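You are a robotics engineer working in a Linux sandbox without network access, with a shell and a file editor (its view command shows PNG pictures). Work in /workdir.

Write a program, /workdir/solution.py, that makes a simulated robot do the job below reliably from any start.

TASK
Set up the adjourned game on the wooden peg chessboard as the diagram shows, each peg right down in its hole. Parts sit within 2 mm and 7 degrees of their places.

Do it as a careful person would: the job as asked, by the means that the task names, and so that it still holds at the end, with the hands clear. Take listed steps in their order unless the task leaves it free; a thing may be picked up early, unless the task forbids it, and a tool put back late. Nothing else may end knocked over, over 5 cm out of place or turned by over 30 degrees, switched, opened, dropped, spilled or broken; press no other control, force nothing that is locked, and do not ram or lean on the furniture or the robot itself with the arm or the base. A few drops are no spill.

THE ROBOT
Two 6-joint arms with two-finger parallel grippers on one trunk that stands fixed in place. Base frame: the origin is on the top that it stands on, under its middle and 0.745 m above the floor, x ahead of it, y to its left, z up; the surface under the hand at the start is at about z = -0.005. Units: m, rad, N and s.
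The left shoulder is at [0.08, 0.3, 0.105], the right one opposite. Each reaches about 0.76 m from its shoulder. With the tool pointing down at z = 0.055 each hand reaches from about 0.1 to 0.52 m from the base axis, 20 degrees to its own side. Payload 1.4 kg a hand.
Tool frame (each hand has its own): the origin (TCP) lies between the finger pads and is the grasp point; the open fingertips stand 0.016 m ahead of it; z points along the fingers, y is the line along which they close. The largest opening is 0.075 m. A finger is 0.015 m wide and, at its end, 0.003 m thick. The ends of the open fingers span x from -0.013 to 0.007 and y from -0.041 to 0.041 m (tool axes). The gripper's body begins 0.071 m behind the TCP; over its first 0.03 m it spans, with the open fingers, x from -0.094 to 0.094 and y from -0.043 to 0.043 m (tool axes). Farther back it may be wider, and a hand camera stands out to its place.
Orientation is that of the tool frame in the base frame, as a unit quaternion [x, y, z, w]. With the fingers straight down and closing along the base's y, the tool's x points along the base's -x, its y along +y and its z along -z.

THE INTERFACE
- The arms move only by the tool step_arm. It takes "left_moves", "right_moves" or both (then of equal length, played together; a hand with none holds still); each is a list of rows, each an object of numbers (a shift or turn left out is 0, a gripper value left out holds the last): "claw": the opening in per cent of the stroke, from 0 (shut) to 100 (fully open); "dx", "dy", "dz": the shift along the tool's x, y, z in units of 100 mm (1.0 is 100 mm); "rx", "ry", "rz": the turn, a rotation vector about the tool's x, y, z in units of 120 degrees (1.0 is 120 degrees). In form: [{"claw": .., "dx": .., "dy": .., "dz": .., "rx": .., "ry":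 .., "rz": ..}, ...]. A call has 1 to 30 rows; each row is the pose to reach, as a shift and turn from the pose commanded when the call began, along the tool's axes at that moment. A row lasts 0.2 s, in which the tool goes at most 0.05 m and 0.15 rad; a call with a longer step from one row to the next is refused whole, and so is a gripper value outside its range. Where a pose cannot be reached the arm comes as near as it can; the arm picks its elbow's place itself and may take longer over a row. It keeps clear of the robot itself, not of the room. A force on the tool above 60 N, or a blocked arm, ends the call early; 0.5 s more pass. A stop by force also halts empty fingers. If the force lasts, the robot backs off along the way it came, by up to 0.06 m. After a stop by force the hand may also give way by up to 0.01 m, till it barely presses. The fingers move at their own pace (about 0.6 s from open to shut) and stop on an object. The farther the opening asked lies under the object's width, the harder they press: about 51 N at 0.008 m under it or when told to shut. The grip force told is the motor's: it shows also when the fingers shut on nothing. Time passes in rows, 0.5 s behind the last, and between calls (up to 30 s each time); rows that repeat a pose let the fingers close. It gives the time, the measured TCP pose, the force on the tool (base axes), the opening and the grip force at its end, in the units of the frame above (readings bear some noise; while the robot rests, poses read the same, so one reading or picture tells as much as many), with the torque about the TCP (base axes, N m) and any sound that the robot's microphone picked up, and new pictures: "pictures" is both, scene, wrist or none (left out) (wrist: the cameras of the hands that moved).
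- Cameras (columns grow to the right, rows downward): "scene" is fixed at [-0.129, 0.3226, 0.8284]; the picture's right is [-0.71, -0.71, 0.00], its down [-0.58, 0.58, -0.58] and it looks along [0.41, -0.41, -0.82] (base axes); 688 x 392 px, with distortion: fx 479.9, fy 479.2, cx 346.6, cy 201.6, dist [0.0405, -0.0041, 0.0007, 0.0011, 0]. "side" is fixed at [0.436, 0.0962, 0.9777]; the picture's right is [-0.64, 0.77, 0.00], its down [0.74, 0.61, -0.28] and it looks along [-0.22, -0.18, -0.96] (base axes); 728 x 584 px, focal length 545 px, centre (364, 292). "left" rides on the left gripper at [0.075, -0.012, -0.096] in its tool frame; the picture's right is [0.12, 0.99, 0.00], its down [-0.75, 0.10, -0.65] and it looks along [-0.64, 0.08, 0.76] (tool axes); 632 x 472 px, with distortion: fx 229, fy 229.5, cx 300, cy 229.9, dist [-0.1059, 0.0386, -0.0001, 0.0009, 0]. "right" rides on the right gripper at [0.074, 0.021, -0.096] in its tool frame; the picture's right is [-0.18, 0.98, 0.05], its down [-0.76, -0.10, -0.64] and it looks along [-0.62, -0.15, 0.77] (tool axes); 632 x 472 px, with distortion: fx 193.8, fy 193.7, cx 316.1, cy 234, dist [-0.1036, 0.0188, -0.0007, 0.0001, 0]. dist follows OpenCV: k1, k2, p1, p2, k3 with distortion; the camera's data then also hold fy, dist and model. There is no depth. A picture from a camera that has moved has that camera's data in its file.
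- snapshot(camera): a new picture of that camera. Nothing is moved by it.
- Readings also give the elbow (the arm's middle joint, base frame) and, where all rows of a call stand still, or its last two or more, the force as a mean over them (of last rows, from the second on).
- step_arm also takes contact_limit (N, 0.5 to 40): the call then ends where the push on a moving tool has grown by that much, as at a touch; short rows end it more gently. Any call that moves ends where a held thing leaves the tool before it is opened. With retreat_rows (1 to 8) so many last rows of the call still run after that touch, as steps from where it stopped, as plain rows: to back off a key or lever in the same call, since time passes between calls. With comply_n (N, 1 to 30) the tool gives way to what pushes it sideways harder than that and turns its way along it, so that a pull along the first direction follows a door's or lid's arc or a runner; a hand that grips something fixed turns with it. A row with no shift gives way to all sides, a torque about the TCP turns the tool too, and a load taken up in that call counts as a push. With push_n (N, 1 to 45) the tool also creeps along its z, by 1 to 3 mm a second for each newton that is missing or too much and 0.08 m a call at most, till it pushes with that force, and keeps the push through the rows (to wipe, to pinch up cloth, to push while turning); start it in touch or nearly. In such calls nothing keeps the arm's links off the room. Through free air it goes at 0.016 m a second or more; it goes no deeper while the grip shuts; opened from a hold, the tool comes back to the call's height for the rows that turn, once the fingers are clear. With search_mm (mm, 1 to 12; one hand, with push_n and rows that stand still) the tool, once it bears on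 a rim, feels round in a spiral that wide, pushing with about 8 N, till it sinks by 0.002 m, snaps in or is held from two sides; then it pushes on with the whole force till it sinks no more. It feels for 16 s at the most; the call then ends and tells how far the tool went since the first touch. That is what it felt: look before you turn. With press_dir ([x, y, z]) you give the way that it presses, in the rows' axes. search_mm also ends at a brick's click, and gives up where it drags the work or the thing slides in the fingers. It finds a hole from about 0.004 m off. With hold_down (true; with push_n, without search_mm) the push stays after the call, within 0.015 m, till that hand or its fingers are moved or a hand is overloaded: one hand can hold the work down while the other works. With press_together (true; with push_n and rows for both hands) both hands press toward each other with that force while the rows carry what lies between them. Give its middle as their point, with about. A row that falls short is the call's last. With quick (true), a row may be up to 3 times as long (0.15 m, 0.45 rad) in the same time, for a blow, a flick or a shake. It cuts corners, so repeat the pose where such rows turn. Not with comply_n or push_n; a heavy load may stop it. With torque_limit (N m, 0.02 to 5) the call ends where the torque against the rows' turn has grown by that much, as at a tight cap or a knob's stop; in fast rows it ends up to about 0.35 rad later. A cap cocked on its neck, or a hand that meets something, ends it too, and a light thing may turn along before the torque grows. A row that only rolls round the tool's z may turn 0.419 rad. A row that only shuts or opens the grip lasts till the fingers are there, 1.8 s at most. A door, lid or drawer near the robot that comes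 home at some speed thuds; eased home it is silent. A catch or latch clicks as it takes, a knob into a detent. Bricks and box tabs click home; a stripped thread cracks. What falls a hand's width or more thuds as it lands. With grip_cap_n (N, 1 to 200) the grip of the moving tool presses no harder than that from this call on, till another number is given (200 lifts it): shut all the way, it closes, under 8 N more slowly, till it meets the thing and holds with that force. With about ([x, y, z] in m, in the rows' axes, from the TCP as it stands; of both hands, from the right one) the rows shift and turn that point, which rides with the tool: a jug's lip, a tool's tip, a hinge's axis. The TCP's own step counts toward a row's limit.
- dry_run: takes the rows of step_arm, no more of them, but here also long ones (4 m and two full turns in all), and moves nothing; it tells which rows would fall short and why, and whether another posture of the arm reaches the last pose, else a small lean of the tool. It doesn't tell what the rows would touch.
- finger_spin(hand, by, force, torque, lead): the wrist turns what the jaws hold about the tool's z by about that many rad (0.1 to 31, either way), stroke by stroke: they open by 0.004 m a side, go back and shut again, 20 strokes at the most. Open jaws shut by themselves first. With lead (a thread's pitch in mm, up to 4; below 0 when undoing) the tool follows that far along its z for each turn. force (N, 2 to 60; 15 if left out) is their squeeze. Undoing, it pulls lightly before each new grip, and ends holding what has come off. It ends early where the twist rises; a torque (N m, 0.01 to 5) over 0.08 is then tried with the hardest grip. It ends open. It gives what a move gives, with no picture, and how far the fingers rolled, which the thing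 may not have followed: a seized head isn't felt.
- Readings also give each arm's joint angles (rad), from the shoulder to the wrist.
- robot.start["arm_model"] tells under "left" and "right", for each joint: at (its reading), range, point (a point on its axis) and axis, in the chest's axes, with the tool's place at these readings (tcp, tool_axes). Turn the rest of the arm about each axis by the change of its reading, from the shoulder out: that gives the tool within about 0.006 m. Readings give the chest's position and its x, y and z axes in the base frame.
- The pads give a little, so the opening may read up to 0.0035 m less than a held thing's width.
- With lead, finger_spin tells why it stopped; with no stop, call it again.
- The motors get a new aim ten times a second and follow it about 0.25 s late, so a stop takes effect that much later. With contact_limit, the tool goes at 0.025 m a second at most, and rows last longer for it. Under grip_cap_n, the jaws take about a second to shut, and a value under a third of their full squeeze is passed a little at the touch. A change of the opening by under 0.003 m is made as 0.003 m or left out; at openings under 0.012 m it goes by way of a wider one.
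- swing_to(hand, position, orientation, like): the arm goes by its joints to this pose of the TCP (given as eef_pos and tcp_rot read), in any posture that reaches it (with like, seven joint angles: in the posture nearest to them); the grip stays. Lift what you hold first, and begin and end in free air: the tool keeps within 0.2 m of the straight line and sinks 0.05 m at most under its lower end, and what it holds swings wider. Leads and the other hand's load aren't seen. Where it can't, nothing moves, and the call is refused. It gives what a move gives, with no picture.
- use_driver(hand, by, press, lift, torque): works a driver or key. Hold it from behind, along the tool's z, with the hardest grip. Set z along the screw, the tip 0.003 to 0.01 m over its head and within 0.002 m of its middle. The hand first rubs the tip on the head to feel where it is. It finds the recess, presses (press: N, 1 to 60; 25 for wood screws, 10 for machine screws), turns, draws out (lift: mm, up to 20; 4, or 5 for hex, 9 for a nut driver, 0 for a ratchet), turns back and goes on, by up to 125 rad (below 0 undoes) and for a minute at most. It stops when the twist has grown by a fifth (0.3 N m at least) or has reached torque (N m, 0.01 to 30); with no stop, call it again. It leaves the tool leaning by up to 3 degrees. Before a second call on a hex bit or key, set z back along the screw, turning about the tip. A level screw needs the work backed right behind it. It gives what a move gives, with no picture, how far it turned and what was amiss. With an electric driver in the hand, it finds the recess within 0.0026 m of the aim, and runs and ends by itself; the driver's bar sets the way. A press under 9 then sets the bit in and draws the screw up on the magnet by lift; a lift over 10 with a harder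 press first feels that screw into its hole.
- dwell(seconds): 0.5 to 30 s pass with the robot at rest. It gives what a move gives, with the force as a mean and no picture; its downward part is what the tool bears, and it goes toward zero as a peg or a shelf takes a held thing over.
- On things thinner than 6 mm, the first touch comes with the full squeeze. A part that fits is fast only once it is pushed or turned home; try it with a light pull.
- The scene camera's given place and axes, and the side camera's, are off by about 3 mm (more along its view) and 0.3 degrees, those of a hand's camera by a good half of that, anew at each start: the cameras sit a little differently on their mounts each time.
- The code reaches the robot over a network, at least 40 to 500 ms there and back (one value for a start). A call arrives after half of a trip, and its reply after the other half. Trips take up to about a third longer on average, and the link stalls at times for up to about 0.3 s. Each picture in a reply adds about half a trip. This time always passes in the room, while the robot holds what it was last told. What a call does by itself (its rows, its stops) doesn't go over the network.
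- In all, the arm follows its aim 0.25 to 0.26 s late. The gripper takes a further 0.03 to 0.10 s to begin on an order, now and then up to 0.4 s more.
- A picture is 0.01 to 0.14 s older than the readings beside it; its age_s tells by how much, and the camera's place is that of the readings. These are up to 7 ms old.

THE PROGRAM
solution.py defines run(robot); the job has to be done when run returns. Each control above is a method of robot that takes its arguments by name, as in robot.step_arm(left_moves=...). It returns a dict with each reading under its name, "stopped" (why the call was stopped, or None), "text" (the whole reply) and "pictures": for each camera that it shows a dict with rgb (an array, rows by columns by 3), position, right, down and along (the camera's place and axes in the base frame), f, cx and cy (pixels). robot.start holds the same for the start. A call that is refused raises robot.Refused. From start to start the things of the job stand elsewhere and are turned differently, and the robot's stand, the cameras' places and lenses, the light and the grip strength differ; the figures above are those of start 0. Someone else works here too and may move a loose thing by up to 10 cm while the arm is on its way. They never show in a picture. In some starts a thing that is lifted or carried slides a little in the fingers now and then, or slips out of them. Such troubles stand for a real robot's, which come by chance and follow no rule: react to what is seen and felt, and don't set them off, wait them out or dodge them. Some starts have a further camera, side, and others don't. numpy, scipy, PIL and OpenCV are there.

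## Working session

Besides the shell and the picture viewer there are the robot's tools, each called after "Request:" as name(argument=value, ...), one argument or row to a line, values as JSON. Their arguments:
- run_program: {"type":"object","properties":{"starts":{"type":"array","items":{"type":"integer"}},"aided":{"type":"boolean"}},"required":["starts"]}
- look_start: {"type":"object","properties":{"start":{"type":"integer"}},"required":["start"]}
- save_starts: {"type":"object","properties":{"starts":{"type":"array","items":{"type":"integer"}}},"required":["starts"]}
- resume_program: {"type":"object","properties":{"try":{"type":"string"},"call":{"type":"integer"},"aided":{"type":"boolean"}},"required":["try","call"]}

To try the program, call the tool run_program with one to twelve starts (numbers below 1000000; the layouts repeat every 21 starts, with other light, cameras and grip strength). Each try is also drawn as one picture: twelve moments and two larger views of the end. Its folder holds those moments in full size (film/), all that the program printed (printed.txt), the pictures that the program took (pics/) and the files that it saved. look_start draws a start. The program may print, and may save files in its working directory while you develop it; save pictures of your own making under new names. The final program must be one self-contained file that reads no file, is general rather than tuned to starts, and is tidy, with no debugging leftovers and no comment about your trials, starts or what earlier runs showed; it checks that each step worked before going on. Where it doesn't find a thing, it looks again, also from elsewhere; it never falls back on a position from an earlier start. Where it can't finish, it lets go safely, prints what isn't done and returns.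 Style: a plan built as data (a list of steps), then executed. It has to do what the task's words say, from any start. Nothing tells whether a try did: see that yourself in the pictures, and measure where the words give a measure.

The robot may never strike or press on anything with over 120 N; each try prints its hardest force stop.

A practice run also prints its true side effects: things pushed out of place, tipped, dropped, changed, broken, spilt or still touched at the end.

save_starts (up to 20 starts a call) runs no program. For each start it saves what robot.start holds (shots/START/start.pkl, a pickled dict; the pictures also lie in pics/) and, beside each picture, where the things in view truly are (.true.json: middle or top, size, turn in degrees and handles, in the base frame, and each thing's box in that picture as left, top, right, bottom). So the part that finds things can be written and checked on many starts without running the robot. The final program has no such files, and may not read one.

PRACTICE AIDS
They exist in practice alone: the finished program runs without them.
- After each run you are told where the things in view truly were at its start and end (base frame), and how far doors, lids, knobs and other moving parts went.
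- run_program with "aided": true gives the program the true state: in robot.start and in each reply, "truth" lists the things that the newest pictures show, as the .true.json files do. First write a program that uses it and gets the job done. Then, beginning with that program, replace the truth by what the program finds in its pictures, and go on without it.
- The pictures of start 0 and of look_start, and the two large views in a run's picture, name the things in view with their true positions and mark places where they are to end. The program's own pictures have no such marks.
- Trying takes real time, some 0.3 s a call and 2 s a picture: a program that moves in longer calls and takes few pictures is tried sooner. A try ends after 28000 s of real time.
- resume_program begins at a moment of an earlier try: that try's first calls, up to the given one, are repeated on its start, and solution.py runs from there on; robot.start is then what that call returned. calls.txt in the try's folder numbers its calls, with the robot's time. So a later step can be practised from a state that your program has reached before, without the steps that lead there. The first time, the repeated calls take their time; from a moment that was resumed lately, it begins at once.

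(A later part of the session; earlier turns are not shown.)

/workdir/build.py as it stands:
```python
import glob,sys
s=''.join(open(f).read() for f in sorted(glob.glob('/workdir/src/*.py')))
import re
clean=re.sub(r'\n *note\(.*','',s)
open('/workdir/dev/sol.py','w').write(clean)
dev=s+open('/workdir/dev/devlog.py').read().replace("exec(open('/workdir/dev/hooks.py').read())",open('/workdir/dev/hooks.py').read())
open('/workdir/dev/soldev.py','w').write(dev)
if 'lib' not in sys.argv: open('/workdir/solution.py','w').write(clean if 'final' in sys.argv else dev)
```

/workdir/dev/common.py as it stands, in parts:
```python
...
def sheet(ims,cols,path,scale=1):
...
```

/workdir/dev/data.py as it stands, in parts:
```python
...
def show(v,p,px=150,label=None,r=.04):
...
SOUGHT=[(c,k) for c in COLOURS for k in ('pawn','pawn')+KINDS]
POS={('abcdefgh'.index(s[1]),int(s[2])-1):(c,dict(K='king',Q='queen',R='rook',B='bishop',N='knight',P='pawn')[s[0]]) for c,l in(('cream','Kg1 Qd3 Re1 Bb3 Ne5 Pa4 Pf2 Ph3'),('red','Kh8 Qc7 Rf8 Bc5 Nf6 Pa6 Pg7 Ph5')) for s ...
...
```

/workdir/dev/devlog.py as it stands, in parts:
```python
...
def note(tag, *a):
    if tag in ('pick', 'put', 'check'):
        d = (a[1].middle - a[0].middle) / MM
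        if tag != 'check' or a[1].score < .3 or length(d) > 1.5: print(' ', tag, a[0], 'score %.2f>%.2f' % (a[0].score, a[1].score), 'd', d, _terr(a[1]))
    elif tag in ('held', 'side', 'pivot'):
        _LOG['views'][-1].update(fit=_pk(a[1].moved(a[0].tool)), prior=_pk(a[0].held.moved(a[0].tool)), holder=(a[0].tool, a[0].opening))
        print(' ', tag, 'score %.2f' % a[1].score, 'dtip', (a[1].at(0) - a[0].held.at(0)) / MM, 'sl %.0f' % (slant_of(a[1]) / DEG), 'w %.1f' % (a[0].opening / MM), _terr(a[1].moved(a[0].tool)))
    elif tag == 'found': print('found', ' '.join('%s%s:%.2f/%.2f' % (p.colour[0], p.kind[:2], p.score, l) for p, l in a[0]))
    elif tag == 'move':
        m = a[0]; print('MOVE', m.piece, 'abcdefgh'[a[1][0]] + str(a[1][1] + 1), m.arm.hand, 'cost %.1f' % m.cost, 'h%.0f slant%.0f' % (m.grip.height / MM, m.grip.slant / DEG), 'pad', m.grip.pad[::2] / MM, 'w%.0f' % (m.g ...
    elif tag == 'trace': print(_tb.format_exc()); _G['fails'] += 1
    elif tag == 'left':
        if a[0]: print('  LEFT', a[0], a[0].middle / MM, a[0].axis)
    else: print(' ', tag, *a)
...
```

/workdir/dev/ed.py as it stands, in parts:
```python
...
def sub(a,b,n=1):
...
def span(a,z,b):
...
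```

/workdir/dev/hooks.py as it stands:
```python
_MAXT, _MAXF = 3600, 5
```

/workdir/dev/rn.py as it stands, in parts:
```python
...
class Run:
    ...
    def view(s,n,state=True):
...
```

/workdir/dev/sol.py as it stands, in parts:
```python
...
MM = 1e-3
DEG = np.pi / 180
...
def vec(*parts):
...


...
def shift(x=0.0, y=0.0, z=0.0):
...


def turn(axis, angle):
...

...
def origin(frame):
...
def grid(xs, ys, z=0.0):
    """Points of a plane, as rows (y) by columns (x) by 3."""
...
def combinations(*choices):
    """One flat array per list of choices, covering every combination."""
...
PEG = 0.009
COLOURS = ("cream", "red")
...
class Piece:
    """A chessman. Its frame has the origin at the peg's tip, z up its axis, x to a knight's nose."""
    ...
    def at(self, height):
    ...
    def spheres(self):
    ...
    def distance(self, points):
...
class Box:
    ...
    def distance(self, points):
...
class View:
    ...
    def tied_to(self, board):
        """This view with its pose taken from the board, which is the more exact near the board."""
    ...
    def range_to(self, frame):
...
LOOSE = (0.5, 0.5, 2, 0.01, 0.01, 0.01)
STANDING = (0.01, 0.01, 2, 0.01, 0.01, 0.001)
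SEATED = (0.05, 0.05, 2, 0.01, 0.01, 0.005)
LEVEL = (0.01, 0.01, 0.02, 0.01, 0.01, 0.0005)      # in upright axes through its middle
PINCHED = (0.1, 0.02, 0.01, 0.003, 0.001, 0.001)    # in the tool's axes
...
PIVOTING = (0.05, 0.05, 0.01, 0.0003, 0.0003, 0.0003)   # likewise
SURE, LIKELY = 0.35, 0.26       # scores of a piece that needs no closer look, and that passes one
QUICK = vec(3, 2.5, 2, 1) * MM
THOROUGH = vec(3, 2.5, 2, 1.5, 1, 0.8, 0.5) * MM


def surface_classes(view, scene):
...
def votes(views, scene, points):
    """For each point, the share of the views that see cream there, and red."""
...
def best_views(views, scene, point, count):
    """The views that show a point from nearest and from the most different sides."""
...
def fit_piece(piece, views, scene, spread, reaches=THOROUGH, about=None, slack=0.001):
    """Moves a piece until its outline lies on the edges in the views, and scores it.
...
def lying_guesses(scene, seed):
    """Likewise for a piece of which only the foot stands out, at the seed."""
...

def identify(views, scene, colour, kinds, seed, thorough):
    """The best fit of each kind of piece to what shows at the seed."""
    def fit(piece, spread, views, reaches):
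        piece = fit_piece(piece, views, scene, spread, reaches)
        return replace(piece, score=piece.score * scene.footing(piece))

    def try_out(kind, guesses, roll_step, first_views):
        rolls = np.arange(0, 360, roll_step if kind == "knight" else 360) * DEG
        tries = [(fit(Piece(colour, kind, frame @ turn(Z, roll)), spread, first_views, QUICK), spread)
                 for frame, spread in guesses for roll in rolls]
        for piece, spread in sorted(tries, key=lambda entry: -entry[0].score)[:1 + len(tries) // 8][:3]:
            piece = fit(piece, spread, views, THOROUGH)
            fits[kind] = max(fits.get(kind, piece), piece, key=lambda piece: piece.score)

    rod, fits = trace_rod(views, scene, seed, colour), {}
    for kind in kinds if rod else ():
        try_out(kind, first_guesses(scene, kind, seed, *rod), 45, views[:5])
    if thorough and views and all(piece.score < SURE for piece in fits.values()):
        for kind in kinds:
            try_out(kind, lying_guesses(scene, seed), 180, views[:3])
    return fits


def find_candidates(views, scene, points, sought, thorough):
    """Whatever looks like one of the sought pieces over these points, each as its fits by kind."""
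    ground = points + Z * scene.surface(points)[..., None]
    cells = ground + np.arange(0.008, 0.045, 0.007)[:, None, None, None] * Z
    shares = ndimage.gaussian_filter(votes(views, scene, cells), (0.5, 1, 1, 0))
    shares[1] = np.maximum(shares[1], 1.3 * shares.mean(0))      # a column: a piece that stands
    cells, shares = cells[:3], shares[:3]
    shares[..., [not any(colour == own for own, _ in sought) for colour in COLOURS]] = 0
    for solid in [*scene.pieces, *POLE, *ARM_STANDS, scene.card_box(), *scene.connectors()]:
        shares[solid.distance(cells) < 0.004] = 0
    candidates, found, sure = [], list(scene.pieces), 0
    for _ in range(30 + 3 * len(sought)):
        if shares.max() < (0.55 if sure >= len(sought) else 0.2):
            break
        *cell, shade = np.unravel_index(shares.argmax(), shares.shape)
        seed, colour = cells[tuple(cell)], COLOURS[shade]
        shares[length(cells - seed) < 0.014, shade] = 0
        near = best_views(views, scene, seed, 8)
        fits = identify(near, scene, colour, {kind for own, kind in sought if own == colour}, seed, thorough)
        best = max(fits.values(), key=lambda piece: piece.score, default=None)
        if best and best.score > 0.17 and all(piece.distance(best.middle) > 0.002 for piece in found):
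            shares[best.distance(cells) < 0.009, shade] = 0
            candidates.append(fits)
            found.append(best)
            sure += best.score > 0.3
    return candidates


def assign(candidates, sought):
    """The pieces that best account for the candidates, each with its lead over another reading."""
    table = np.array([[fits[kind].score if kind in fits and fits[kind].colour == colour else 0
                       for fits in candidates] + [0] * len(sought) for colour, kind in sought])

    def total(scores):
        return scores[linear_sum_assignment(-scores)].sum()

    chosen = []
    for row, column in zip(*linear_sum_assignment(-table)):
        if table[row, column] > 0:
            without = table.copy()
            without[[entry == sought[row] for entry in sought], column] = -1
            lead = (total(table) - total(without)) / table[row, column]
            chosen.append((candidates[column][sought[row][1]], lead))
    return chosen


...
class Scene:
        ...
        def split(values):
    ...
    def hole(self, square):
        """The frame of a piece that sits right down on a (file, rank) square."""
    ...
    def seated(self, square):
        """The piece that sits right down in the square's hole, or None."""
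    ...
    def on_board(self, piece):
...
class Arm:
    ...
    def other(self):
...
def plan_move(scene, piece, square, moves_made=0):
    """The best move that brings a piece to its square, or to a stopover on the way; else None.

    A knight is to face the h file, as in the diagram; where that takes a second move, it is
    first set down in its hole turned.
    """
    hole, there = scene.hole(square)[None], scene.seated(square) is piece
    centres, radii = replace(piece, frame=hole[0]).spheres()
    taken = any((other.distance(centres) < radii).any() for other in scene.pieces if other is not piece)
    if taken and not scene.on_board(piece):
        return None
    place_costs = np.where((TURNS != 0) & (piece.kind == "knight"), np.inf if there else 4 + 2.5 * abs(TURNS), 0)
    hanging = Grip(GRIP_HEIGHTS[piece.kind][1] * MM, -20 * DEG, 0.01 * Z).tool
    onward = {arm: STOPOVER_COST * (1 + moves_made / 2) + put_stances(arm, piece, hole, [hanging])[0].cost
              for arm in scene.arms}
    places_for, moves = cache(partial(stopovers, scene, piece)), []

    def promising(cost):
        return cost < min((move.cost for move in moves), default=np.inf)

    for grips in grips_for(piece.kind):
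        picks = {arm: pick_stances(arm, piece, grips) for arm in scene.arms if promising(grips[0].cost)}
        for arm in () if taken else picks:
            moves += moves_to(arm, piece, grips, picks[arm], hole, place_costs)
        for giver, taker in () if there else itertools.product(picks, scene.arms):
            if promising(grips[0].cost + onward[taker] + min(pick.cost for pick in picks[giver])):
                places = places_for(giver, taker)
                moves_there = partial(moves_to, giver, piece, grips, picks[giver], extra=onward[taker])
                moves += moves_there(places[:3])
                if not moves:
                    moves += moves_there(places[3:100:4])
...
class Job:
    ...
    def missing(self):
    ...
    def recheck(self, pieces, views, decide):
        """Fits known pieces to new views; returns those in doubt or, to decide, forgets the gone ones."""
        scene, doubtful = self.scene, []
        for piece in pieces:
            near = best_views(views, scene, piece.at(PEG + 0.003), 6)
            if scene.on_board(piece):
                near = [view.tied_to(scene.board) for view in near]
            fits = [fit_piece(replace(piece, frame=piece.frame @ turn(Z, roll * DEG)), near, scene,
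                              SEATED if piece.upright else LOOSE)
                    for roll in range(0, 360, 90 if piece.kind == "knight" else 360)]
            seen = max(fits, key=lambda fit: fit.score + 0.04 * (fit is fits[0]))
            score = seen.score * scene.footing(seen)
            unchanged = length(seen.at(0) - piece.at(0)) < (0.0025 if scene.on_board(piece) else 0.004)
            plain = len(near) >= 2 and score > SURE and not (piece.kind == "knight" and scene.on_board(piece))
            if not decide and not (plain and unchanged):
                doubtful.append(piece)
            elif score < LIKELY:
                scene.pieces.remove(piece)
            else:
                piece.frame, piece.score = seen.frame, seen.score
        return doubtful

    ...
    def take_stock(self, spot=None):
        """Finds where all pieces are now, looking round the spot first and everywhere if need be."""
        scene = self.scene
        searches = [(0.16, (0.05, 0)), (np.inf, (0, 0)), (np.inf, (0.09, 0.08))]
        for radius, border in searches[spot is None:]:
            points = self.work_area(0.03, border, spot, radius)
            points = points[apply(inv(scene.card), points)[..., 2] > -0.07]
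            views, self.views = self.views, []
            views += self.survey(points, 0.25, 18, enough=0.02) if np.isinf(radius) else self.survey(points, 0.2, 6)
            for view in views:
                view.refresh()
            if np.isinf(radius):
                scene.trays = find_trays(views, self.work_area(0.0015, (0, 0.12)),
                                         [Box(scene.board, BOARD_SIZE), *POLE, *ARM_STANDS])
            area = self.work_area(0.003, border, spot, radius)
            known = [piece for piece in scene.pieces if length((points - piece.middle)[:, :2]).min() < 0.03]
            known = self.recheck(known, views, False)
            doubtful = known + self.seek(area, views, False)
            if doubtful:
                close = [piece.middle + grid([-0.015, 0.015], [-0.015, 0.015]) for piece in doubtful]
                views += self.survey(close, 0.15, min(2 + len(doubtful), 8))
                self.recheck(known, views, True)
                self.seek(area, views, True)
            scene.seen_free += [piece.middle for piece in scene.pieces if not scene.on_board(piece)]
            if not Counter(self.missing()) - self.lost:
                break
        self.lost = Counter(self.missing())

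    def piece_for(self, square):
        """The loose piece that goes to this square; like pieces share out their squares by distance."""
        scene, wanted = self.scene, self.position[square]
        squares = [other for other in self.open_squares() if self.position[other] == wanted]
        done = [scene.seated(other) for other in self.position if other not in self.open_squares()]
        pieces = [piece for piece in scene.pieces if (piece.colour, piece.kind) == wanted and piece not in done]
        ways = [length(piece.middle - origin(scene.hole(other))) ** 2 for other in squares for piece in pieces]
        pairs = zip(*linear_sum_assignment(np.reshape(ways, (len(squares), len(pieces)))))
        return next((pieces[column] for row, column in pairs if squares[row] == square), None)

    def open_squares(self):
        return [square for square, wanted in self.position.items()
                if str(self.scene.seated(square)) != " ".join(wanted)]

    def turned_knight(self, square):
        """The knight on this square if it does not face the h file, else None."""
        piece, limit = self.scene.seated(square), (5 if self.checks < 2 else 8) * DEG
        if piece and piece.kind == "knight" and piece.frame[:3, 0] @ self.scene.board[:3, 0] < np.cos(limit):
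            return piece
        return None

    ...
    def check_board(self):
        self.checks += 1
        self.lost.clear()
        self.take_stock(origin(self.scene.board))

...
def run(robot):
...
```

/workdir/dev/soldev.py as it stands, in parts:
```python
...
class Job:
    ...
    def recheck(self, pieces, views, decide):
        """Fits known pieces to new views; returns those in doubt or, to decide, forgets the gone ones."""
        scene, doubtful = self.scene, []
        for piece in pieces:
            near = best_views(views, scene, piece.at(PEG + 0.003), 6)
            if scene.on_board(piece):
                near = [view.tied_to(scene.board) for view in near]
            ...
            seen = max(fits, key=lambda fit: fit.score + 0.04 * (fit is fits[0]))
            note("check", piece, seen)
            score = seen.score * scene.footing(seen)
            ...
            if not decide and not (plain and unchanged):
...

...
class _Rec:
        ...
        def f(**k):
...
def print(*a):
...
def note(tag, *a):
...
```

```bash
cd /workdir/dev; cat data.py | head -60; cat common.py | head -60
```

```text
"loads a logged run as View objects of the current code"
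import pickle,copy,numpy as np,cv2,glob,time
from common import sheet,crop,truth
import sol as S
from sol import *
np.set_printoptions(precision=1,suppress=True,linewidth=200)
class _R:
    Refused=KeyboardInterrupt
    def __init__(s,L): s.start=L['start']; s.c=iter(L['calls'])
    def __getattr__(s,n): return lambda **k: next(s.c)[2]
def loadrun(run):
    L=pickle.load(open(f'/workdir/runs/{run}/log.pkl','rb')); sc=Scene(); r=_R(L); sc.board=L['board']; sc.card=L['card']
    sc.arms=[Arm(r,h,sc) for h in HANDS]; A=dict(zip(HANDS,sc.arms)); V=[]
    for a in sc.arms: a.terms=L['terms'][a.hand]
    for m in L['views']:
        a=A[m['hand']]; a.aim=m['q']+m['lead']; a.q=m['q']; a.opening=m['opening']
        v=View(a,L['calls'][m['call']-1][2]['pictures'][a.hand]); v.tag=m['tag']; v.n=m['n']; v.call=m['call']; v.board_in_camera=m['board_in_camera']; v.then=m['pose']; V.append(v)
    for a in sc.arms: a.q=a.aim=REST
    sc.log=L
    return sc,V
def text(im,t,p=(4,14),s=.5): cv2.putText(im,str(t),p,0,s,(255,255,0),1,16); return im
def recal(sc,V,n=99):
    "redo all looks with the current code"
    sc.board=None; sc.anchored=False; L=sc.log
    for a in sc.arms: a.terms=a.terms*0; a.sightings=[]
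    out=[]
    for v in V[:n]:
        a=v.arm; a.aim=v.q+v.lead; a.opening=v.opening
        class R: snapshot=staticmethod(lambda camera:L['calls'][v.call-1][2])
        a.robot=R; sc.anchored=v.tag not in('search','board'); w=a.look(); w.tag,w.n,w.call=v.tag,v.n,v.call; out.append(w)
    for w in out: w.refresh()
    for a in sc.arms: a.q=a.aim=REST
    return out
RUNS=[f'015_start{s}' for s in (0,2,3,7,9,10,13,14,17,18)]+[f'014_start{s}' for s in (1,5,6,8)]
def get(run):
    import os
    f=f'/workdir/runs/{run}/recal.pkl'
    sc,V=loadrun(run)
    if run.startswith('014'):
        if not os.path.exists(f):
            W=recal(sc,V); pickle.dump((sc.board,[a.terms for a in sc.arms],[w.board_in_camera for w in W]),open(f,'wb'))
        sc.board,T,B=pickle.load(open(f,'rb'))
        for a,t in zip(sc.arms,T): a.terms=t
        for v,b in zip(V,B): v.board_in_camera=b; v.refresh()
    return sc,V
def getx(run):
    "with trays and the true pieces"
    import os
    sc,V=get(run); f=f'/workdir/runs/{run}/trays.pkl'
    if not os.path.exists(f):
        G=grid(np.arange(0.04,0.6,.0015),sc.board[1,3]+np.arange(-.43,.50,.0015))
        pickle.dump([(b.frame,b.size) for b in find_trays(V,G,[Box(sc.board,BOARD_SIZE)]+POLE+ARM_STANDS)],open(f,'wb'))
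    sc.site=origin(sc.board)
    for a in sc.arms: a.choose_rest(); a.q=a.aim=a.rest
    sc.trays=[Box(b[0],FOAM_SIZE if b[1][0]<.14 else RACK_SIZE) for b in pickle.load(open(f,'rb'))]
    return sc,V
def align(sc,T):
    "true things in the program's world: (colour,kind,centre,tilt,yaw)"
    b=[t for t in T if 'chessboard' in t['name']][0]; B=shift(*b['centre'][:2],b['centre'][2]+.011)@turn(Z,b['yaw']*DEG)
    k=np.round((heading(sc.board[:3,0])-b['yaw']*DEG)/(np.pi/2)); W=sc.board@turn(Z,-k*np.pi/2)@inv(B)
import pickle, json, glob, numpy as np, cv2
def load(s): return pickle.load(open(f'/workdir/shots/{s}/start.pkl','rb'))
def truth(s):
    out=[]
    for f in sorted(glob.glob(f'/workdir/shots/{s}/pics/*.true.json')):
        for t in json.load(open(f))['things']:
            if not any(o['name']==t['name'] and o.get('centre')==t.get('centre') for o in out): out.append(t)
    return out
def sheet(ims,cols,path,scale=1):
    h=max(i.shape[0] for i in ims); w=max(i.shape[1] for i in ims)
    rows=(len(ims)+cols-1)//cols
    S=np.zeros((rows*h,cols*w,3),np.uint8)
    for k,i in enumerate(ims):
        if i.ndim==2: i=np.dstack([i]*3)
        S[k//cols*h:k//cols*h+i.shape[0],k%cols*w:k%cols*w+i.shape[1]]=i
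    if scale!=1: S=cv2.resize(S,None,fx=scale,fy=scale,interpolation=cv2.INTER_AREA if scale<1 else cv2.INTER_CUBIC)
    cv2.imwrite(path,S[...,::-1])
def snaps(run,cam=None):
    L=pickle.load(open(f'/workdir/runs/{run}/log.pkl','rb'))
    return L[0][2],[(k['camera'],r['pictures'][k['camera']],r['last']) for n,k,r,*_ in L if n=='snapshot' and cam in(None,k['camera'])]
def crop(rgb,c,r,k,gamma=1):
    M=np.float32([[k,0,-(c[0]-r)*k],[0,k,-(c[1]-r)*k]])
    im=cv2.warpAffine(rgb,M,(int(2*r*k),int(2*r*k)),flags=cv2.INTER_CUBIC)
    return (255*(im/255.)**gamma).astype('u1')
def plane(v,T,xr,yr,k,step=10,gamma=.6):
    "picture on the plane z=0 of T; x right, y up; mm grid"
    X,Y=np.meshgrid(np.arange(xr[0],xr[1],1/k),np.arange(yr[1],yr[0],-1/k))
    P=np.dstack([X,Y,X*0])/1000@T[:3,:3].T+T[:3,3]; uv=v.project(P).astype('f4')
    im=(255*(cv2.remap(v.rgb,uv[...,0],uv[...,1],cv2.INTER_CUBIC)/255.)**gamma).astype('u1')
    for x in range(-(-xr[0]//step)*step,xr[1],step):
        cv2.putText(im,str(x),(int((x-xr[0])*k)-8,10),0,.33,(255,255,0),1,16)
        for y in range(-(-yr[0]//step)*step,yr[1],step):
            cv2.drawMarker(im,(int((x-xr[0])*k),int((yr[1]-y)*k)),(0,255,255),0,3)
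    for y in range(-(-yr[0]//step)*step,yr[1],step): cv2.putText(im,str(y),(0,int((yr[1]-y)*k)+3),0,.33,(255,255,0),1,16)
    return im
```

```bash
cd /workdir/dev; sed -n 60,80p data.py; cat > kq1.py <<'E'
from rn import *
R=Run('024_start138'); sc=R.sc
V=[R.view(n,False) for n in range(0,33)]
P=[Piece(*p) for p in R.L['views'][39]['pieces']]
sc.pieces=[]
ims=[]
for p in P:
    if p.colour=='cream' and p.kind in('king','queen'):
        near=best_views(V,sc,p.middle,8)
        print(p,p.middle/MM,p.axis,[ (v.n,int(v.range_to(p.frame)/MM)) for v in near])
        for kind in ('queen','king'):
            F=[fit_piece(Piece('cream',kind,p.frame@shift(z=d)@fl),near,sc,LOOSE) for d in (-.007,-.0035,0,.0035,.007) for fl in (np.eye(4),shift(z=.06)@turn(X,np.pi))]
            print('  ',kind,['%.2f'%f.score for f in F])
            b=max(F,key=lambda f:f.score)
            ims+=([show(v,b) for v in near]+[np.zeros((150,150,3),'u1')]*8)[:8]
sheet(ims,8,'../v/a.png')
E
python kq1.py
```

```text
    k=np.round((heading(sc.board[:3,0])-b['yaw']*DEG)/(np.pi/2)); W=sc.board@turn(Z,-k*np.pi/2)@inv(B)
    return [(t['name'].split()[0],t['name'].split()[2],apply(W,t['centre']),t['tilt'],t['yaw']) for t in T if ' peg ' in t['name'] and 'board' not in t['name']]
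def show(v,p,px=150,label=None,r=.04):
    L=inv(v.pose); c=v.lens.pixels(apply(L,p.middle)); r=r*v.lens.focal[0]/apply(L,p.middle)[2]; k=px/2/r
    im=cv2.resize(crop(v.rgb,c,r,k),(px,px)).copy()
    for u in (v.lens.pixels(apply(L@p.frame,outline(p,v)[0]))-c+r)*k: cv2.circle(im,tuple(np.round(u*16).astype(int)),4,(0,255,0),-1,16,4)
    return text(im,label or f'{v.n} {p.kind[:4]} {p.score:.2f}',s=.4)
SOUGHT=[(c,k) for c in COLOURS for k in ('pawn','pawn')+KINDS]
POS={('abcdefgh'.index(s[1]),int(s[2])-1):(c,dict(K='king',Q='queen',R='rook',B='bishop',N='knight',P='pawn')[s[0]]) for c,l in(('cream','Kg1 Qd3 Re1 Bb3 Ne5 Pa4 Pf2 Ph3'),('red','Kh8 Qc7 Rf8 Bc5 Nf6 Pa6 Pg7 Ph5')) for s in l.split()}
def getp(run):
    sc,V=getx(run); sc.pieces=[Piece(*p) for p in pickle.load(open(f'/workdir/runs/{run}/pieces.pkl','rb'))]; sc.seen_free=[p.middle for p in sc.pieces]; return sc,V
cream queen [128.  224.5   9.6] [ 0.5  0.9 -0.1] [(22, 209), (20, 309), (21, 223), (18, 329), (10, 432), (19, 420), (25, 390), (6, 430)]
   queen ['0.30', '0.17', '0.41', '0.19', '0.41', '0.19', '0.41', '0.18', '0.18', '0.18']
   king ['0.41', '0.17', '0.43', '0.17', '0.43', '0.18', '0.43', '0.17', '0.18', '0.17']
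cream king [436.7 157.7   8.1] [-0.4 -0.9 -0. ] [(19, 235), (4, 267), (20, 263), (18, 291), (12, 274), (5, 320), (25, 252), (11, 338)]
   queen ['0.64', '0.20', '0.64', '0.19', '0.64', '0.25', '0.64', '0.25', '0.64', '0.29']
   king ['0.47', '0.21', '0.47', '0.21', '0.47', '0.24', '0.46', '0.24', '0.45', '0.25']
```

View /workdir/v/a.png

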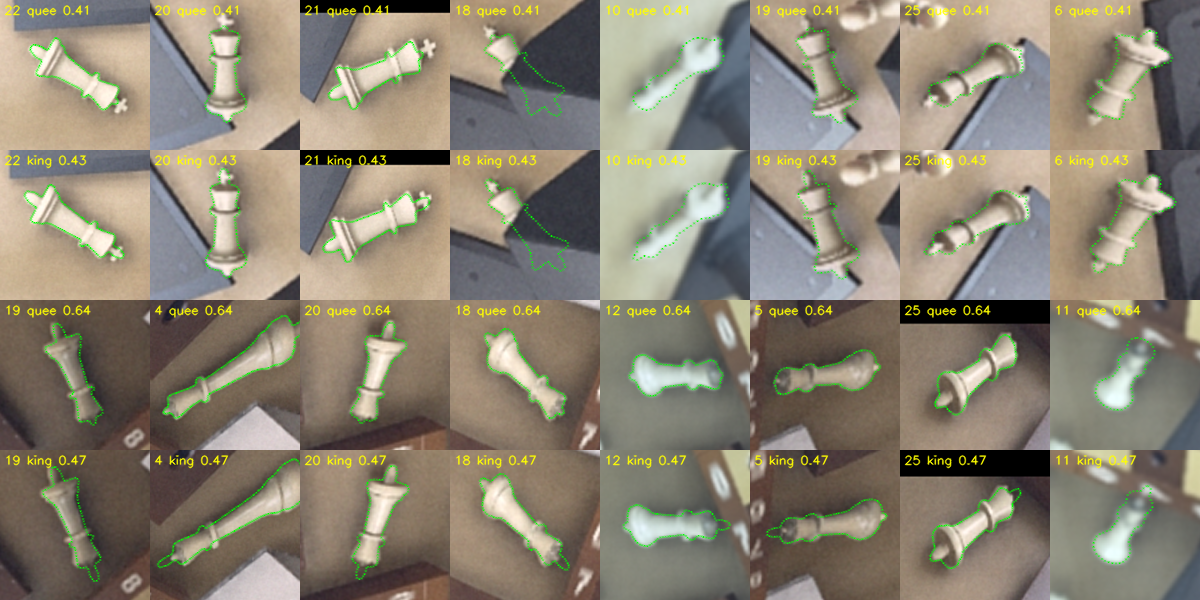

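```bash
cd /workdir/dev; cat > kq2.py <<'E'
from rn import *
from data import SOUGHT
R=Run('024_start138'); sc=R.sc
V=[R.view(n,False) for n in range(0,33)]
print([(v.n,v.tag) for v in V])
sc.pieces=[]
V=[v for v in V if v.n<=13 or v.n>=18]
C=find_candidates(V,sc,grid(np.arange(0.03,0.6,.003),sc.site[1]+np.arange(-.41,.39,.003)),SOUGHT,False)
for f in C:
    b=max(f.values(),key=lambda p:p.score); print(b.colour,b.middle/MM,{k[:4]:round(float(p.score),2) for k,p in sorted(f.items())})
E
python kq2.py
```

```text
[(0, 'survey'), (1, 'survey'), (2, 'survey'), (3, 'survey'), (4, 'survey'), (5, 'survey'), (6, 'survey'), (7, 'survey'), (8, 'survey'), (9, 'survey'), (10, 'survey'), (11, 'survey'), (12, 'survey'), (13, 'survey'), (14, 'survey'), (15, 'survey'), (16, 'survey'), (17, 'survey'), (18, 'survey'), (19, 'survey'), (20, 'survey'), (21, 'survey'), (22, 'survey'), (23, 'survey'), (24, 'survey'), (25, 'survey'), (26, 'survey'), (27, 'survey'), (28, 'survey'), (29, 'survey'), (30, 'survey'), (31, 'survey'), (32, 'survey')]
red [ 397.9 -338.    20.7] {'bish': 0.39, 'king': 0.33, 'knig': 0.46, 'pawn': 0.41, 'quee': 0.35, 'rook': 0.6}
red [ 430.8 -138.5   22.8] {'bish': 0.33, 'king': 0.26, 'knig': 0.63, 'pawn': 0.31, 'quee': 0.32, 'rook': 0.32}
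red [ 140.2 -130.    25. ] {'bish': 0.53, 'king': 0.29, 'knig': 0.39, 'pawn': 0.46, 'quee': 0.32, 'rook': 0.29}
cream [484.1 249.1  26.3] {'bish': 0.53, 'king': 0.26, 'knig': 0.4, 'pawn': 0.36, 'quee': 0.3, 'rook': 0.31}
red [178.4 -55.5  18.8] {'bish': 0.37, 'king': 0.32, 'knig': 0.37, 'pawn': 0.68, 'quee': 0.33, 'rook': 0.34}
red [ 164.  -180.5   19.5] {'bish': 0.35, 'king': 0.3, 'knig': 0.35, 'pawn': 0.6, 'quee': 0.31, 'rook': 0.3}
cream [431.1 245.2  24.1] {'bish': 0.38, 'king': 0.27, 'knig': 0.55, 'pawn': 0.35, 'quee': 0.29, 'rook': 0.31}
red [ 366.4 -276.4   18.7] {'bish': 0.42, 'king': 0.33, 'knig': 0.42, 'pawn': 0.6, 'quee': 0.35, 'rook': 0.33}
red [ 281.  -273.6    7.6] {'bish': 0.42, 'king': 0.54, 'knig': 0.37, 'quee': 0.55}
red [ 473.7 -214.9    7.2] {'bish': 0.42, 'king': 0.44, 'knig': 0.4, 'quee': 0.56, 'rook': 0.32}
cream [437.6 160.9   9.1] {'bish': 0.44, 'king': 0.45, 'knig': 0.4, 'pawn': 0.36, 'quee': 0.62, 'rook': 0.31}
cream [203.6 224.2  20.3] {'bish': 0.29, 'king': 0.29, 'knig': 0.28, 'pawn': 0.53, 'quee': 0.27, 'rook': 0.3}
cream [128.  224.5   9.6] {'bish': 0.23, 'knig': 0.18, 'pawn': 0.19, 'quee': 0.41, 'rook': 0.15}
cream [146.8  24.7  20. ] {'bish': 0.28, 'king': 0.24, 'knig': 0.27, 'pawn': 0.49, 'quee': 0.24, 'rook': 0.3}
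cream [ 96.9 105.1  23.1] {'bish': 0.23, 'king': 0.2, 'knig': 0.22, 'pawn': 0.24, 'quee': 0.22, 'rook': 0.3}
cream [477.4 308.4  15.9] {'bish': 0.15, 'king': 0.12, 'knig': 0.17, 'pawn': 0.16, 'quee': 0.12, 'rook': 0.13}
cream [462.1  95.5  35.5] {'bish': 0.14, 'king': 0.14, 'knig': 0.17, 'pawn': 0.2, 'quee': 0.15, 'rook': 0.16}
cream [ 187.2 -111.4   20.2] {'bish': 0.2, 'king': 0.16, 'knig': 0.2, 'pawn': 0.33, 'quee': 0.15, 'rook': 0.19}
red [234.9 354.6  28.7] {'bish': 0.22, 'king': 0.19, 'knig': 0.25, 'pawn': 0.24, 'quee': 0.2, 'rook': 0.18}
cream [477.1 339.    6. ] {'bish': 0.15, 'king': 0.1, 'knig': 0.17, 'pawn': 0.18, 'quee': 0.08, 'rook': 0.16}
```

```bash
cd /workdir; cat > dev/e12.py <<'E'
from ed import *
sub('''            try_out(kind, lying_guesses(scene, seed), 180, views[:3])
    return fits
''','''            try_out(kind, lying_guesses(scene, seed), 180, views[:3])
    best = best_fit(fits)
    if best and best.score > FAINT:
        for kind in kinds - {best.kind}:    # all kinds have the same foot
            try_out(kind, [(best.frame, STANDING if best.upright else LOOSE)], 90, views[:5])
    return fits
''')
sub('''def identify(views, scene, colour, kinds, seed, thorough):''','''def best_fit(fits):
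    return max(fits.values(), key=lambda piece: piece.score, default=None)


def identify(views, scene, colour, kinds, seed, thorough):''')
sub('''        best = max(fits.values(), key=lambda piece: piece.score, default=None)
        if best and best.score > 0.17 and''','''        best = best_fit(fits)
        if best and best.score > FAINT and''')
sub('''SURE, LIKELY = 0.35, 0.26       # scores of a piece that needs no closer look, and that passes one
''','''# Scores of a piece that needs no closer look, that passes one, and that is worth one.
SURE, LIKELY, FAINT = 0.35, 0.26, 0.17
''')
sub('''def assign(candidates, sought):''','''def views_of(piece, views, scene):
    near = best_views(views, scene, piece.at(PEG + 0.003), 6)
    return [view.tied_to(scene.board) for view in near] if scene.on_board(piece) else near


def refit(piece, kind, views, scene):
    """A known piece, taken to be of this kind, as it fits new views."""
    fits = [fit_piece(Piece(piece.colour, kind, piece.frame @ turn(Z, roll * DEG)), views, scene,
                      SEATED if piece.upright else LOOSE)
            for roll in range(0, 360, 90 if kind == "knight" else 360)]
    return max(fits, key=lambda fit: fit.score + 0.04 * (fit is fits[0]))


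def assign(candidates, sought):''')
span('''            near = best_views(views, scene, piece.at(PEG + 0.003), 6)
            if scene.on_board''','''            note("check", piece, seen)''','''            near = views_of(piece, views, scene)
            seen = refit(piece, piece.kind, near, scene)
''')
E
cd dev; python e12.py; cd ..; python build.py lib; cd dev; cat > kq3.py <<'E'
import os; os.environ['OPENBLAS_NUM_THREADS']='1'
from rn import *
import glob
from multiprocessing import Pool
cv2.setNumThreads(1)
def one(run):
    try:
        R=Run(run)
    except Exception as e: return f'{run} {e}'
    sc=R.sc; M=R.L['views']; n=len(M)
    k=n
    while M[k-1]['tag']=='survey' and n-k<14: k-=1
    if n-k<6: return f'{run} no check'
    V=[R.view(i) for i in range(k,n)]; out=[]; t=time.time(); D={}
    for colour in COLOURS:
        own=[p for p in sc.pieces if p.colour==colour and sc.on_board(p)]
        T=[]
        for p in own:
            near=views_of(p,V,sc); T.append({k:refit(p,k,near,sc).score for k in {o.kind for o in own}})
        D[colour]=([p.kind for p in own],T)
        m=sorted((T[i][a.kind]+T[j][b.kind]-T[i][b.kind]-T[j][a.kind],a.kind[:2]+b.kind[:2]) for i,a in enumerate(own) for j,b in enumerate(own) if i<j and a.kind!=b.kind)
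        out+=[colour[0]+' '+' '.join('%s %.2f'%(b,a) for a,b in m[:2])]
    pickle.dump(D,open(R.dir+'/kinds.pkl','wb'))
    return f'{run} v{n-k} {time.time()-t:.0f}s '+' | '.join(out)
runs=[os.path.basename(d) for d in sorted(glob.glob('/workdir/runs/02[234]_*'))]
for s in Pool(2).imap(one,runs): print(s,flush=True)
E
timeout 570 python kq3.py
```

```text
022_start1 v6 12s c quki 0.04 biqu 0.25 | r quki 0.21 biqu 0.38
022_start14 v6 12s c kiqu 0.05 roqu 0.23 | r quki 0.20 pakn 0.44
022_start16 v9 13s c quki 0.02 roqu 0.13 | r quki 0.20 rokn 0.47
022_start18 v6 13s c quki 0.13 pabi 0.18 | r quki 0.13 pakn 0.33
022_start2 v6 12s c quki 0.06 paro 0.23 | r quki 0.19 pakn 0.43
022_start20 v6 12s c quki 0.04 roqu 0.16 | r quki 0.16 bikn 0.33
022_start6 v9 15s c quki 0.02 biqu 0.12 | r quki 0.25 knbi 0.42
022_start8 v6 12s c quki 0.07 pakn 0.18 | r quki 0.12 knbi 0.29
023_start105 v10 15s c quki -0.01 roqu 0.09 | r quki 0.20 paro 0.43
023_start112 v6 12s c quki 0.04 roqu 0.22 | r quki 0.21 pabi 0.34
023_start114 v9 15s c quki 0.06 roqu 0.06 | r quki 0.15 pabi 0.43
023_start116 v6 11s c quki 0.00 roqu 0.07 | r quki 0.20 pabi 0.35
023_start119 v9 14s c quki 0.05 paki 0.15 | r quki 0.24 pakn 0.30
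023_start120 v6 12s c quki 0.06 roki 0.21 | r quki 0.18 paro 0.41
023_start122 v6 12s c pabi 0.03 quki 0.04 | r quki 0.26 pabi 0.40
023_start124 v6 13s c kiqu 0.03 roqu 0.18 | r quki 0.25 pakn 0.38
024_start127 v10 15s c quki 0.10 roqu 0.23 | r quki 0.18 bikn 0.36
024_start129 v10 15s c quki 0.01 roki 0.12 | r quki 0.20 rokn 0.49
024_start130 v10 14s c quki 0.05 roqu 0.24 | r quki 0.26 knbi 0.32
024_start131 v10 15s c quki 0.02 roqu 0.15 | r quki 0.17 pakn 0.42
024_start136 v10 16s c quki 0.01 roqu 0.16 | r quki 0.18 knbi 0.37
024_start138 v11 15s c quki -0.12 paki 0.06 | r quki 0.22 pakn 0.40
024_start139 v10 15s c quki 0.03 roqu 0.13 | r quki 0.29 pakn 0.39
024_start143 v10 16s c quki 0.05 paro 0.12 | r quki 0.13 biqu 0.33
```

```bash
cd /workdir; cd dev; cat > kq4.py <<'E'
import os; os.environ['OPENBLAS_NUM_THREADS']='1'
from rn import *
import glob
from multiprocessing import Pool
cv2.setNumThreads(1)
def one(run):
    R=Run(run)
    sc=R.sc; M=R.L['views']; n=len(M)
    k=n
    while M[k-1]['tag']=='survey' and n-k<14: k-=1
    V=[R.view(i) for i in range(k,n)]; out=[]; ims=[]
    own=[sc.seated((6,0)),sc.seated((3,2))]; H=[sc.hole((6,0)),sc.hole((3,2))]
    N=[[v.tied_to(sc.board) for v in best_views(V,sc,p.at(.04),6)] for p in own]
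    for sp,re,sl in (((.02,.02,2,.0005,.0005,.0001),THOROUGH,.001),((.02,.02,2,.0003,.0003,.0001),THOROUGH[3:],1e-4),((.01,.01,2,.0002,.0002,.00003),THOROUGH[4:],5e-5)):
        T=[{k:fit_piece(Piece('cream',k,h),near,sc,sp,re,slack=sl) for k in('king','queen')} for h,near in zip(H,N)]
        out+=['%+.2f %+.2f'%(T[0]['king'].score-T[0]['queen'].score,T[1]['queen'].score-T[1]['king'].score)]
    out+=[' '.join('%.2f'%votes(near,sc,Piece('cream','king',h).at(np.array([.059,.061])))[:,0].mean() for h,near in zip(H,N))]
    for t,k,near in zip(T,('king','queen'),N): ims+=([show(v,t[k]) for v in near]+[np.zeros((150,150,3),'u1')]*5)[:5]
    return f'{run[9:]:4} '+' | '.join(out),ims
runs=[os.path.basename(d) for d in sorted(glob.glob('/workdir/runs/02[234]_*'))]
I=[]
for s,ims in Pool(2).imap(one,runs):
    print(s,flush=True)
    if s.split()[0] in('105','116','129','136','138','16'): I+=ims
sheet(I,10,'../v/a.png')
E
timeout 570 python kq4.py
```

```text
1    -0.01 +0.04 | +0.00 +0.03 | +0.02 +0.02 | 0.54 0.82
14   -0.02 +0.09 | +0.02 +0.06 | +0.04 +0.06 | 0.61 0.59
16   +0.00 +0.07 | +0.02 +0.02 | +0.02 +0.02 | 0.35 0.53
18   +0.02 +0.12 | +0.04 +0.09 | +0.05 +0.09 | 0.67 0.44
2    -0.02 +0.09 | +0.01 +0.08 | +0.02 +0.07 | 0.64 0.44
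20   -0.01 +0.08 | +0.02 +0.06 | +0.02 +0.06 | 0.54 0.37
6    -0.01 +0.08 | +0.03 +0.07 | +0.04 +0.07 | 0.66 0.41
8    +0.00 +0.10 | +0.05 +0.07 | +0.05 +0.07 | 0.96 0.62
105  -0.02 +0.06 | +0.03 +0.04 | +0.06 +0.05 | 0.70 0.20
112  -0.01 +0.03 | +0.01 +0.04 | +0.01 +0.04 | 0.67 0.45
114  -0.02 +0.05 | +0.03 +0.05 | +0.05 +0.04 | 0.83 0.13
116  -0.03 +0.05 | +0.01 +0.03 | +0.02 +0.02 | 0.63 0.18
119  -0.03 +0.08 | +0.00 +0.05 | +0.01 +0.02 | 0.54 0.73
120  -0.05 +0.09 | -0.01 +0.08 | -0.02 +0.09 | 0.61 0.37
122  -0.01 +0.07 | +0.01 +0.02 | +0.01 +0.03 | 0.62 0.69
124  -0.05 +0.10 | -0.01 +0.07 | -0.00 +0.07 | 0.87 0.50
127  +0.01 +0.09 | +0.05 +0.06 | +0.08 +0.06 | 0.39 0.35
129  -0.03 +0.07 | -0.01 +0.09 | +0.00 +0.09 | 0.53 0.37
130  +0.02 +0.10 | +0.04 +0.07 | +0.05 +0.08 | 0.66 0.25
131  -0.02 +0.09 | +0.00 +0.09 | +0.00 +0.08 | 0.64 0.39
136  -0.01 +0.07 | +0.01 +0.05 | +0.05 +0.04 | 0.60 0.34
138  -0.11 +0.03 | -0.10 -0.00 | -0.10 -0.01 | 0.17 0.38
139  +0.01 +0.05 | +0.03 +0.02 | +0.03 +0.01 | 0.64 0.20
143  -0.01 +0.10 | +0.06 +0.09 | +0.07 +0.10 | 0.68 0.28
```

View /workdir/v/a.png

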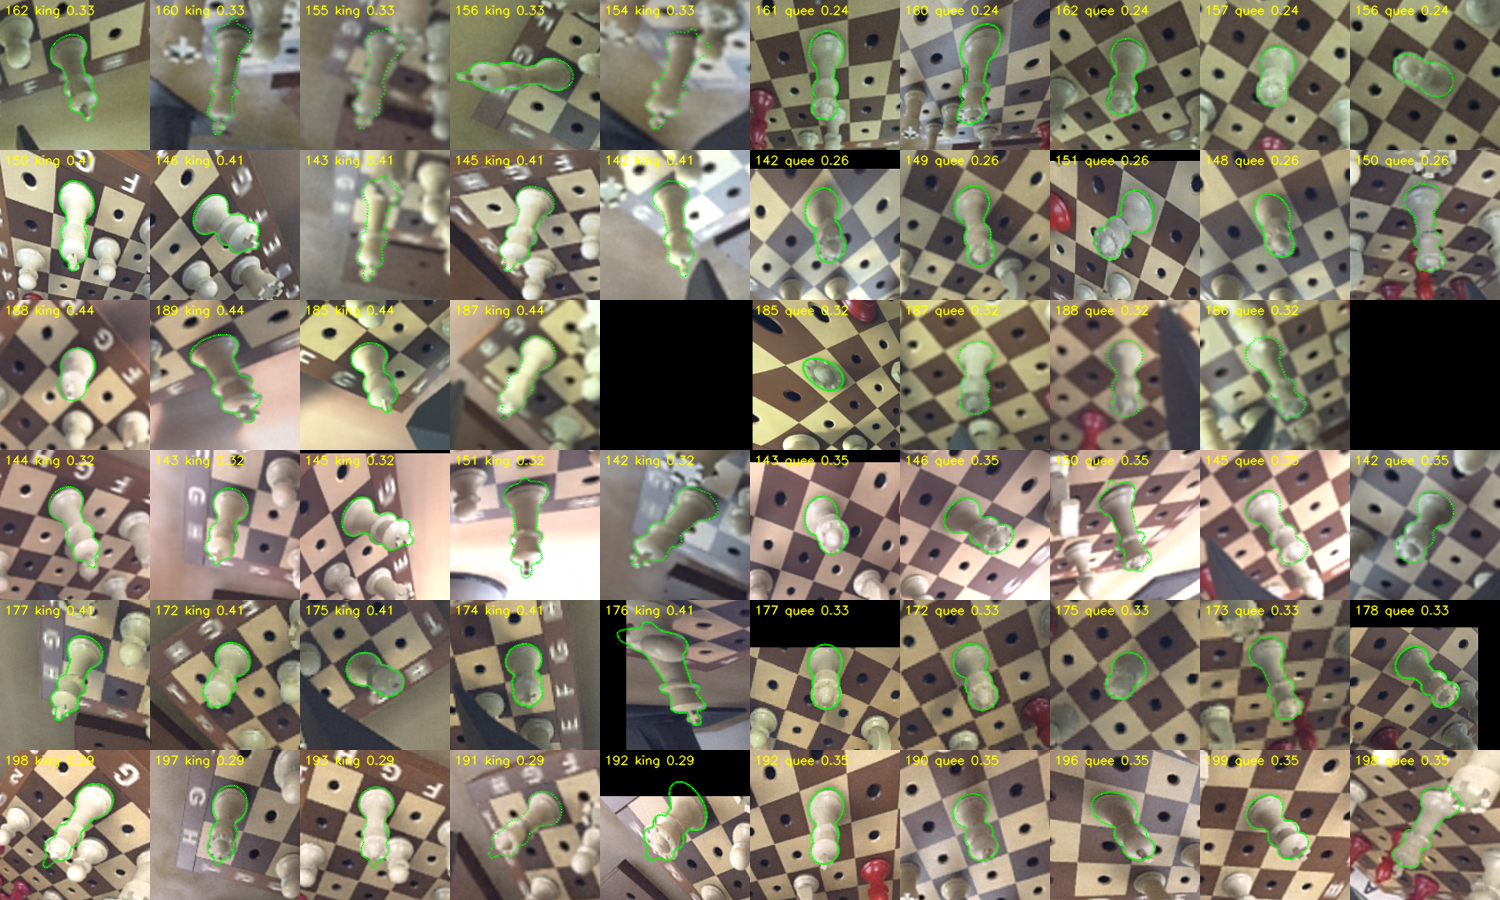

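```bash
cd /workdir; cat > dev/e13.py <<'E'
from ed import *
sub('''LEVEL = (0.01''','''PEGGED = (0.02, 0.02, 2, 0.0003, 0.0003, 0.0001)
LEVEL = (0.01''')
sub('''def views_of(piece, views, scene):
    near = best_views(views, scene, piece.at(PEG + 0.003), 6)
''','''def views_of(piece, height, views, scene):
    """The best views of a known piece at this height."""
    near = best_views(views, scene, piece.at(height), 6)
''')
sub("near = views_of(piece, views, scene)","near = views_of(piece, PEG + 0.003, views, scene)")
sub('''        """Finds where all pieces are now, looking round the spot first and everywhere if need be."""''',
'''        """Finds where all pieces are, round the spot first and everywhere if need be; returns the views."""''')
sub('''        self.lost = Counter(self.missing())

''','''        self.lost = Counter(self.missing())
        return views

    def tell_apart(self, views):
        """Exchanges the kinds of two pieces on the board where the views show them mixed up."""
        scene = self.scene
        seated = {scene.seated(square): square for square in self.position}
        pieces = [piece for piece in seated if piece and piece.kind != "knight"]

        @cache
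        def score(piece, kind):
            model = Piece(piece.colour, kind, scene.hole(seated[piece]))
            return fit_piece(model, views_of(piece, 0.035, views, scene), scene, PEGGED, FINE, slack=1e-4).score

        for a, b in itertools.combinations(pieces, 2):
            gain = score(a, b.kind) + score(b, a.kind) - score(a, a.kind) - score(b, b.kind)
            note("gain", a, b, gain)
            if a.colour == b.colour and gain > 0.035:
                print(f"The {a} and the {b} are mixed up")
                a.kind, b.kind = b.kind, a.kind

''')
sub('''THOROUGH = vec(3, 2.5, 2, 1.5, 1, 0.8, 0.5) * MM
''','''THOROUGH = vec(3, 2.5, 2, 1.5, 1, 0.8, 0.5) * MM
FINE = THOROUGH[3:]
''')
sub('''        self.take_stock(origin(self.scene.board))''','''        self.tell_apart(self.take_stock(origin(self.scene.board)))''')
sub('''    first set down in its hole turned.
    """
    hole, there = scene.hole(square)[None], scene.seated(square) is piece
    centres, radii = replace(piece, frame=hole[0]).spheres()
    taken = any((other.distance(centres) < radii).any() for other in scene.pieces if other is not piece)
    if taken and not scene.on_board(piece):
        return None
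''','''    first set down in its hole turned. A piece that is in the way goes to a stopover first.
    """
    hole = scene.hole(square)[None]
    centres, radii = replace(piece, frame=hole[0]).spheres()
    blockers = [other for other in scene.pieces if other is not piece and (other.distance(centres) < radii).any()]
    there = not blockers and scene.seated(square) is piece
    piece = blockers[0] if blockers else piece
''')
sub("for arm in () if taken else picks:","for arm in () if blockers else picks:")
E
cd dev; python e13.py; python - <<'E'
s=open('/workdir/dev/devlog.py').read()
s=s.replace("    elif tag == 'trace':","    elif tag == 'gain':\n        if a[0].colour == a[1].colour and a[0].kind != a[1].kind and a[2] > -.1: print('  gain', a[0], a[1], '%.2f' % a[2])\n    elif tag == 'trace':")
open('/workdir/dev/devlog.py','w').write(s)
E
cd ..; python build.py; cd dev; cat > kq5.py <<'E'
import os; os.environ['OPENBLAS_NUM_THREADS']='1'
from rn import *
import glob
from multiprocessing import Pool
cv2.setNumThreads(1)
def one(run):
    R=Run(run)
    sc=R.sc; M=R.L['views']; n=len(M)
    k=n
    while M[k-1]['tag']=='survey' and n-k<14: k-=1
    V=[R.view(i) for i in range(k,n)]; t=time.time()
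    seated={sc.seated(s):s for s in POS}; P=[p for p in seated if p and p.kind!='knight']
    @cache
    def score(p,k): return fit_piece(Piece(p.colour,k,sc.hole(seated[p])),views_of(p,.035,V,sc),sc,PEGGED,FINE,slack=1e-4).score
    m=sorted((score(a,b.kind)+score(b,a.kind)-score(a,a.kind)-score(b,b.kind),a.colour[0]+a.kind[:2]+b.kind[:2]) for a,b in itertools.combinations(P,2) if a.colour==b.colour and a.kind!=b.kind)[::-1]
    return f'{run[9:]:4} {len(P)} {time.time()-t:.0f}s '+' '.join('%s %.2f'%(b,a) for a,b in m[:3])
runs=[os.path.basename(d) for d in sorted(glob.glob('/workdir/runs/02[234]_*'))]
for s in Pool(2).imap(one,runs): print(s,flush=True)
E
timeout 570 python kq5.py
```

```text
1    14 4s ckiqu -0.03 rkiqu -0.09 cquro -0.28
14   14 4s ckiqu -0.09 rkiqu -0.19 cropa -0.29
16   14 4s ckiqu -0.04 cquro -0.14 rkiqu -0.21
18   14 4s ckiqu -0.13 rkiqu -0.17 cropa -0.24
2    14 4s ckiqu -0.08 cropa -0.22 cquro -0.24
20   14 4s ckiqu -0.08 rkiqu -0.16 cropa -0.22
6    14 5s ckiqu -0.09 ckiro -0.20 cropa -0.20
8    14 4s ckiqu -0.12 rkiqu -0.15 cbipa -0.27
105  14 5s ckiqu -0.07 cquro -0.20 cropa -0.23
112  14 4s ckiqu -0.05 rkiqu -0.23 cquro -0.24
114  14 5s ckiqu -0.08 rkiqu -0.15 cquro -0.17
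116  14 3s ckiqu -0.05 cquro -0.15 crobi -0.16
119  14 5s ckiqu -0.05 rkiqu -0.19 cquro -0.21
120  14 4s ckiqu -0.07 rkiqu -0.20 ckiro -0.20
122  14 4s ckiqu -0.03 ckiro -0.17 cquro -0.20
124  14 4s ckiqu -0.07 ckiro -0.25 ckipa -0.26
127  14 5s ckiqu -0.14 rkiqu -0.15 cropa -0.26
129  14 5s ckiqu -0.08 cropa -0.18 ckiro -0.19
130  14 4s ckiqu -0.10 rkiqu -0.22 cquro -0.27
131  14 4s ckiqu -0.09 ckiro -0.20 rkiqu -0.22
136  14 5s ckiqu -0.06 rkiqu -0.17 cquro -0.19
138  14 5s ckiqu 0.10 ckiro -0.20 ckipa -0.20
139  14 5s ckiqu -0.04 cquro -0.23 ckipa -0.23
143  14 5s ckiqu -0.15 rkiqu -0.15 cropa -0.18
```

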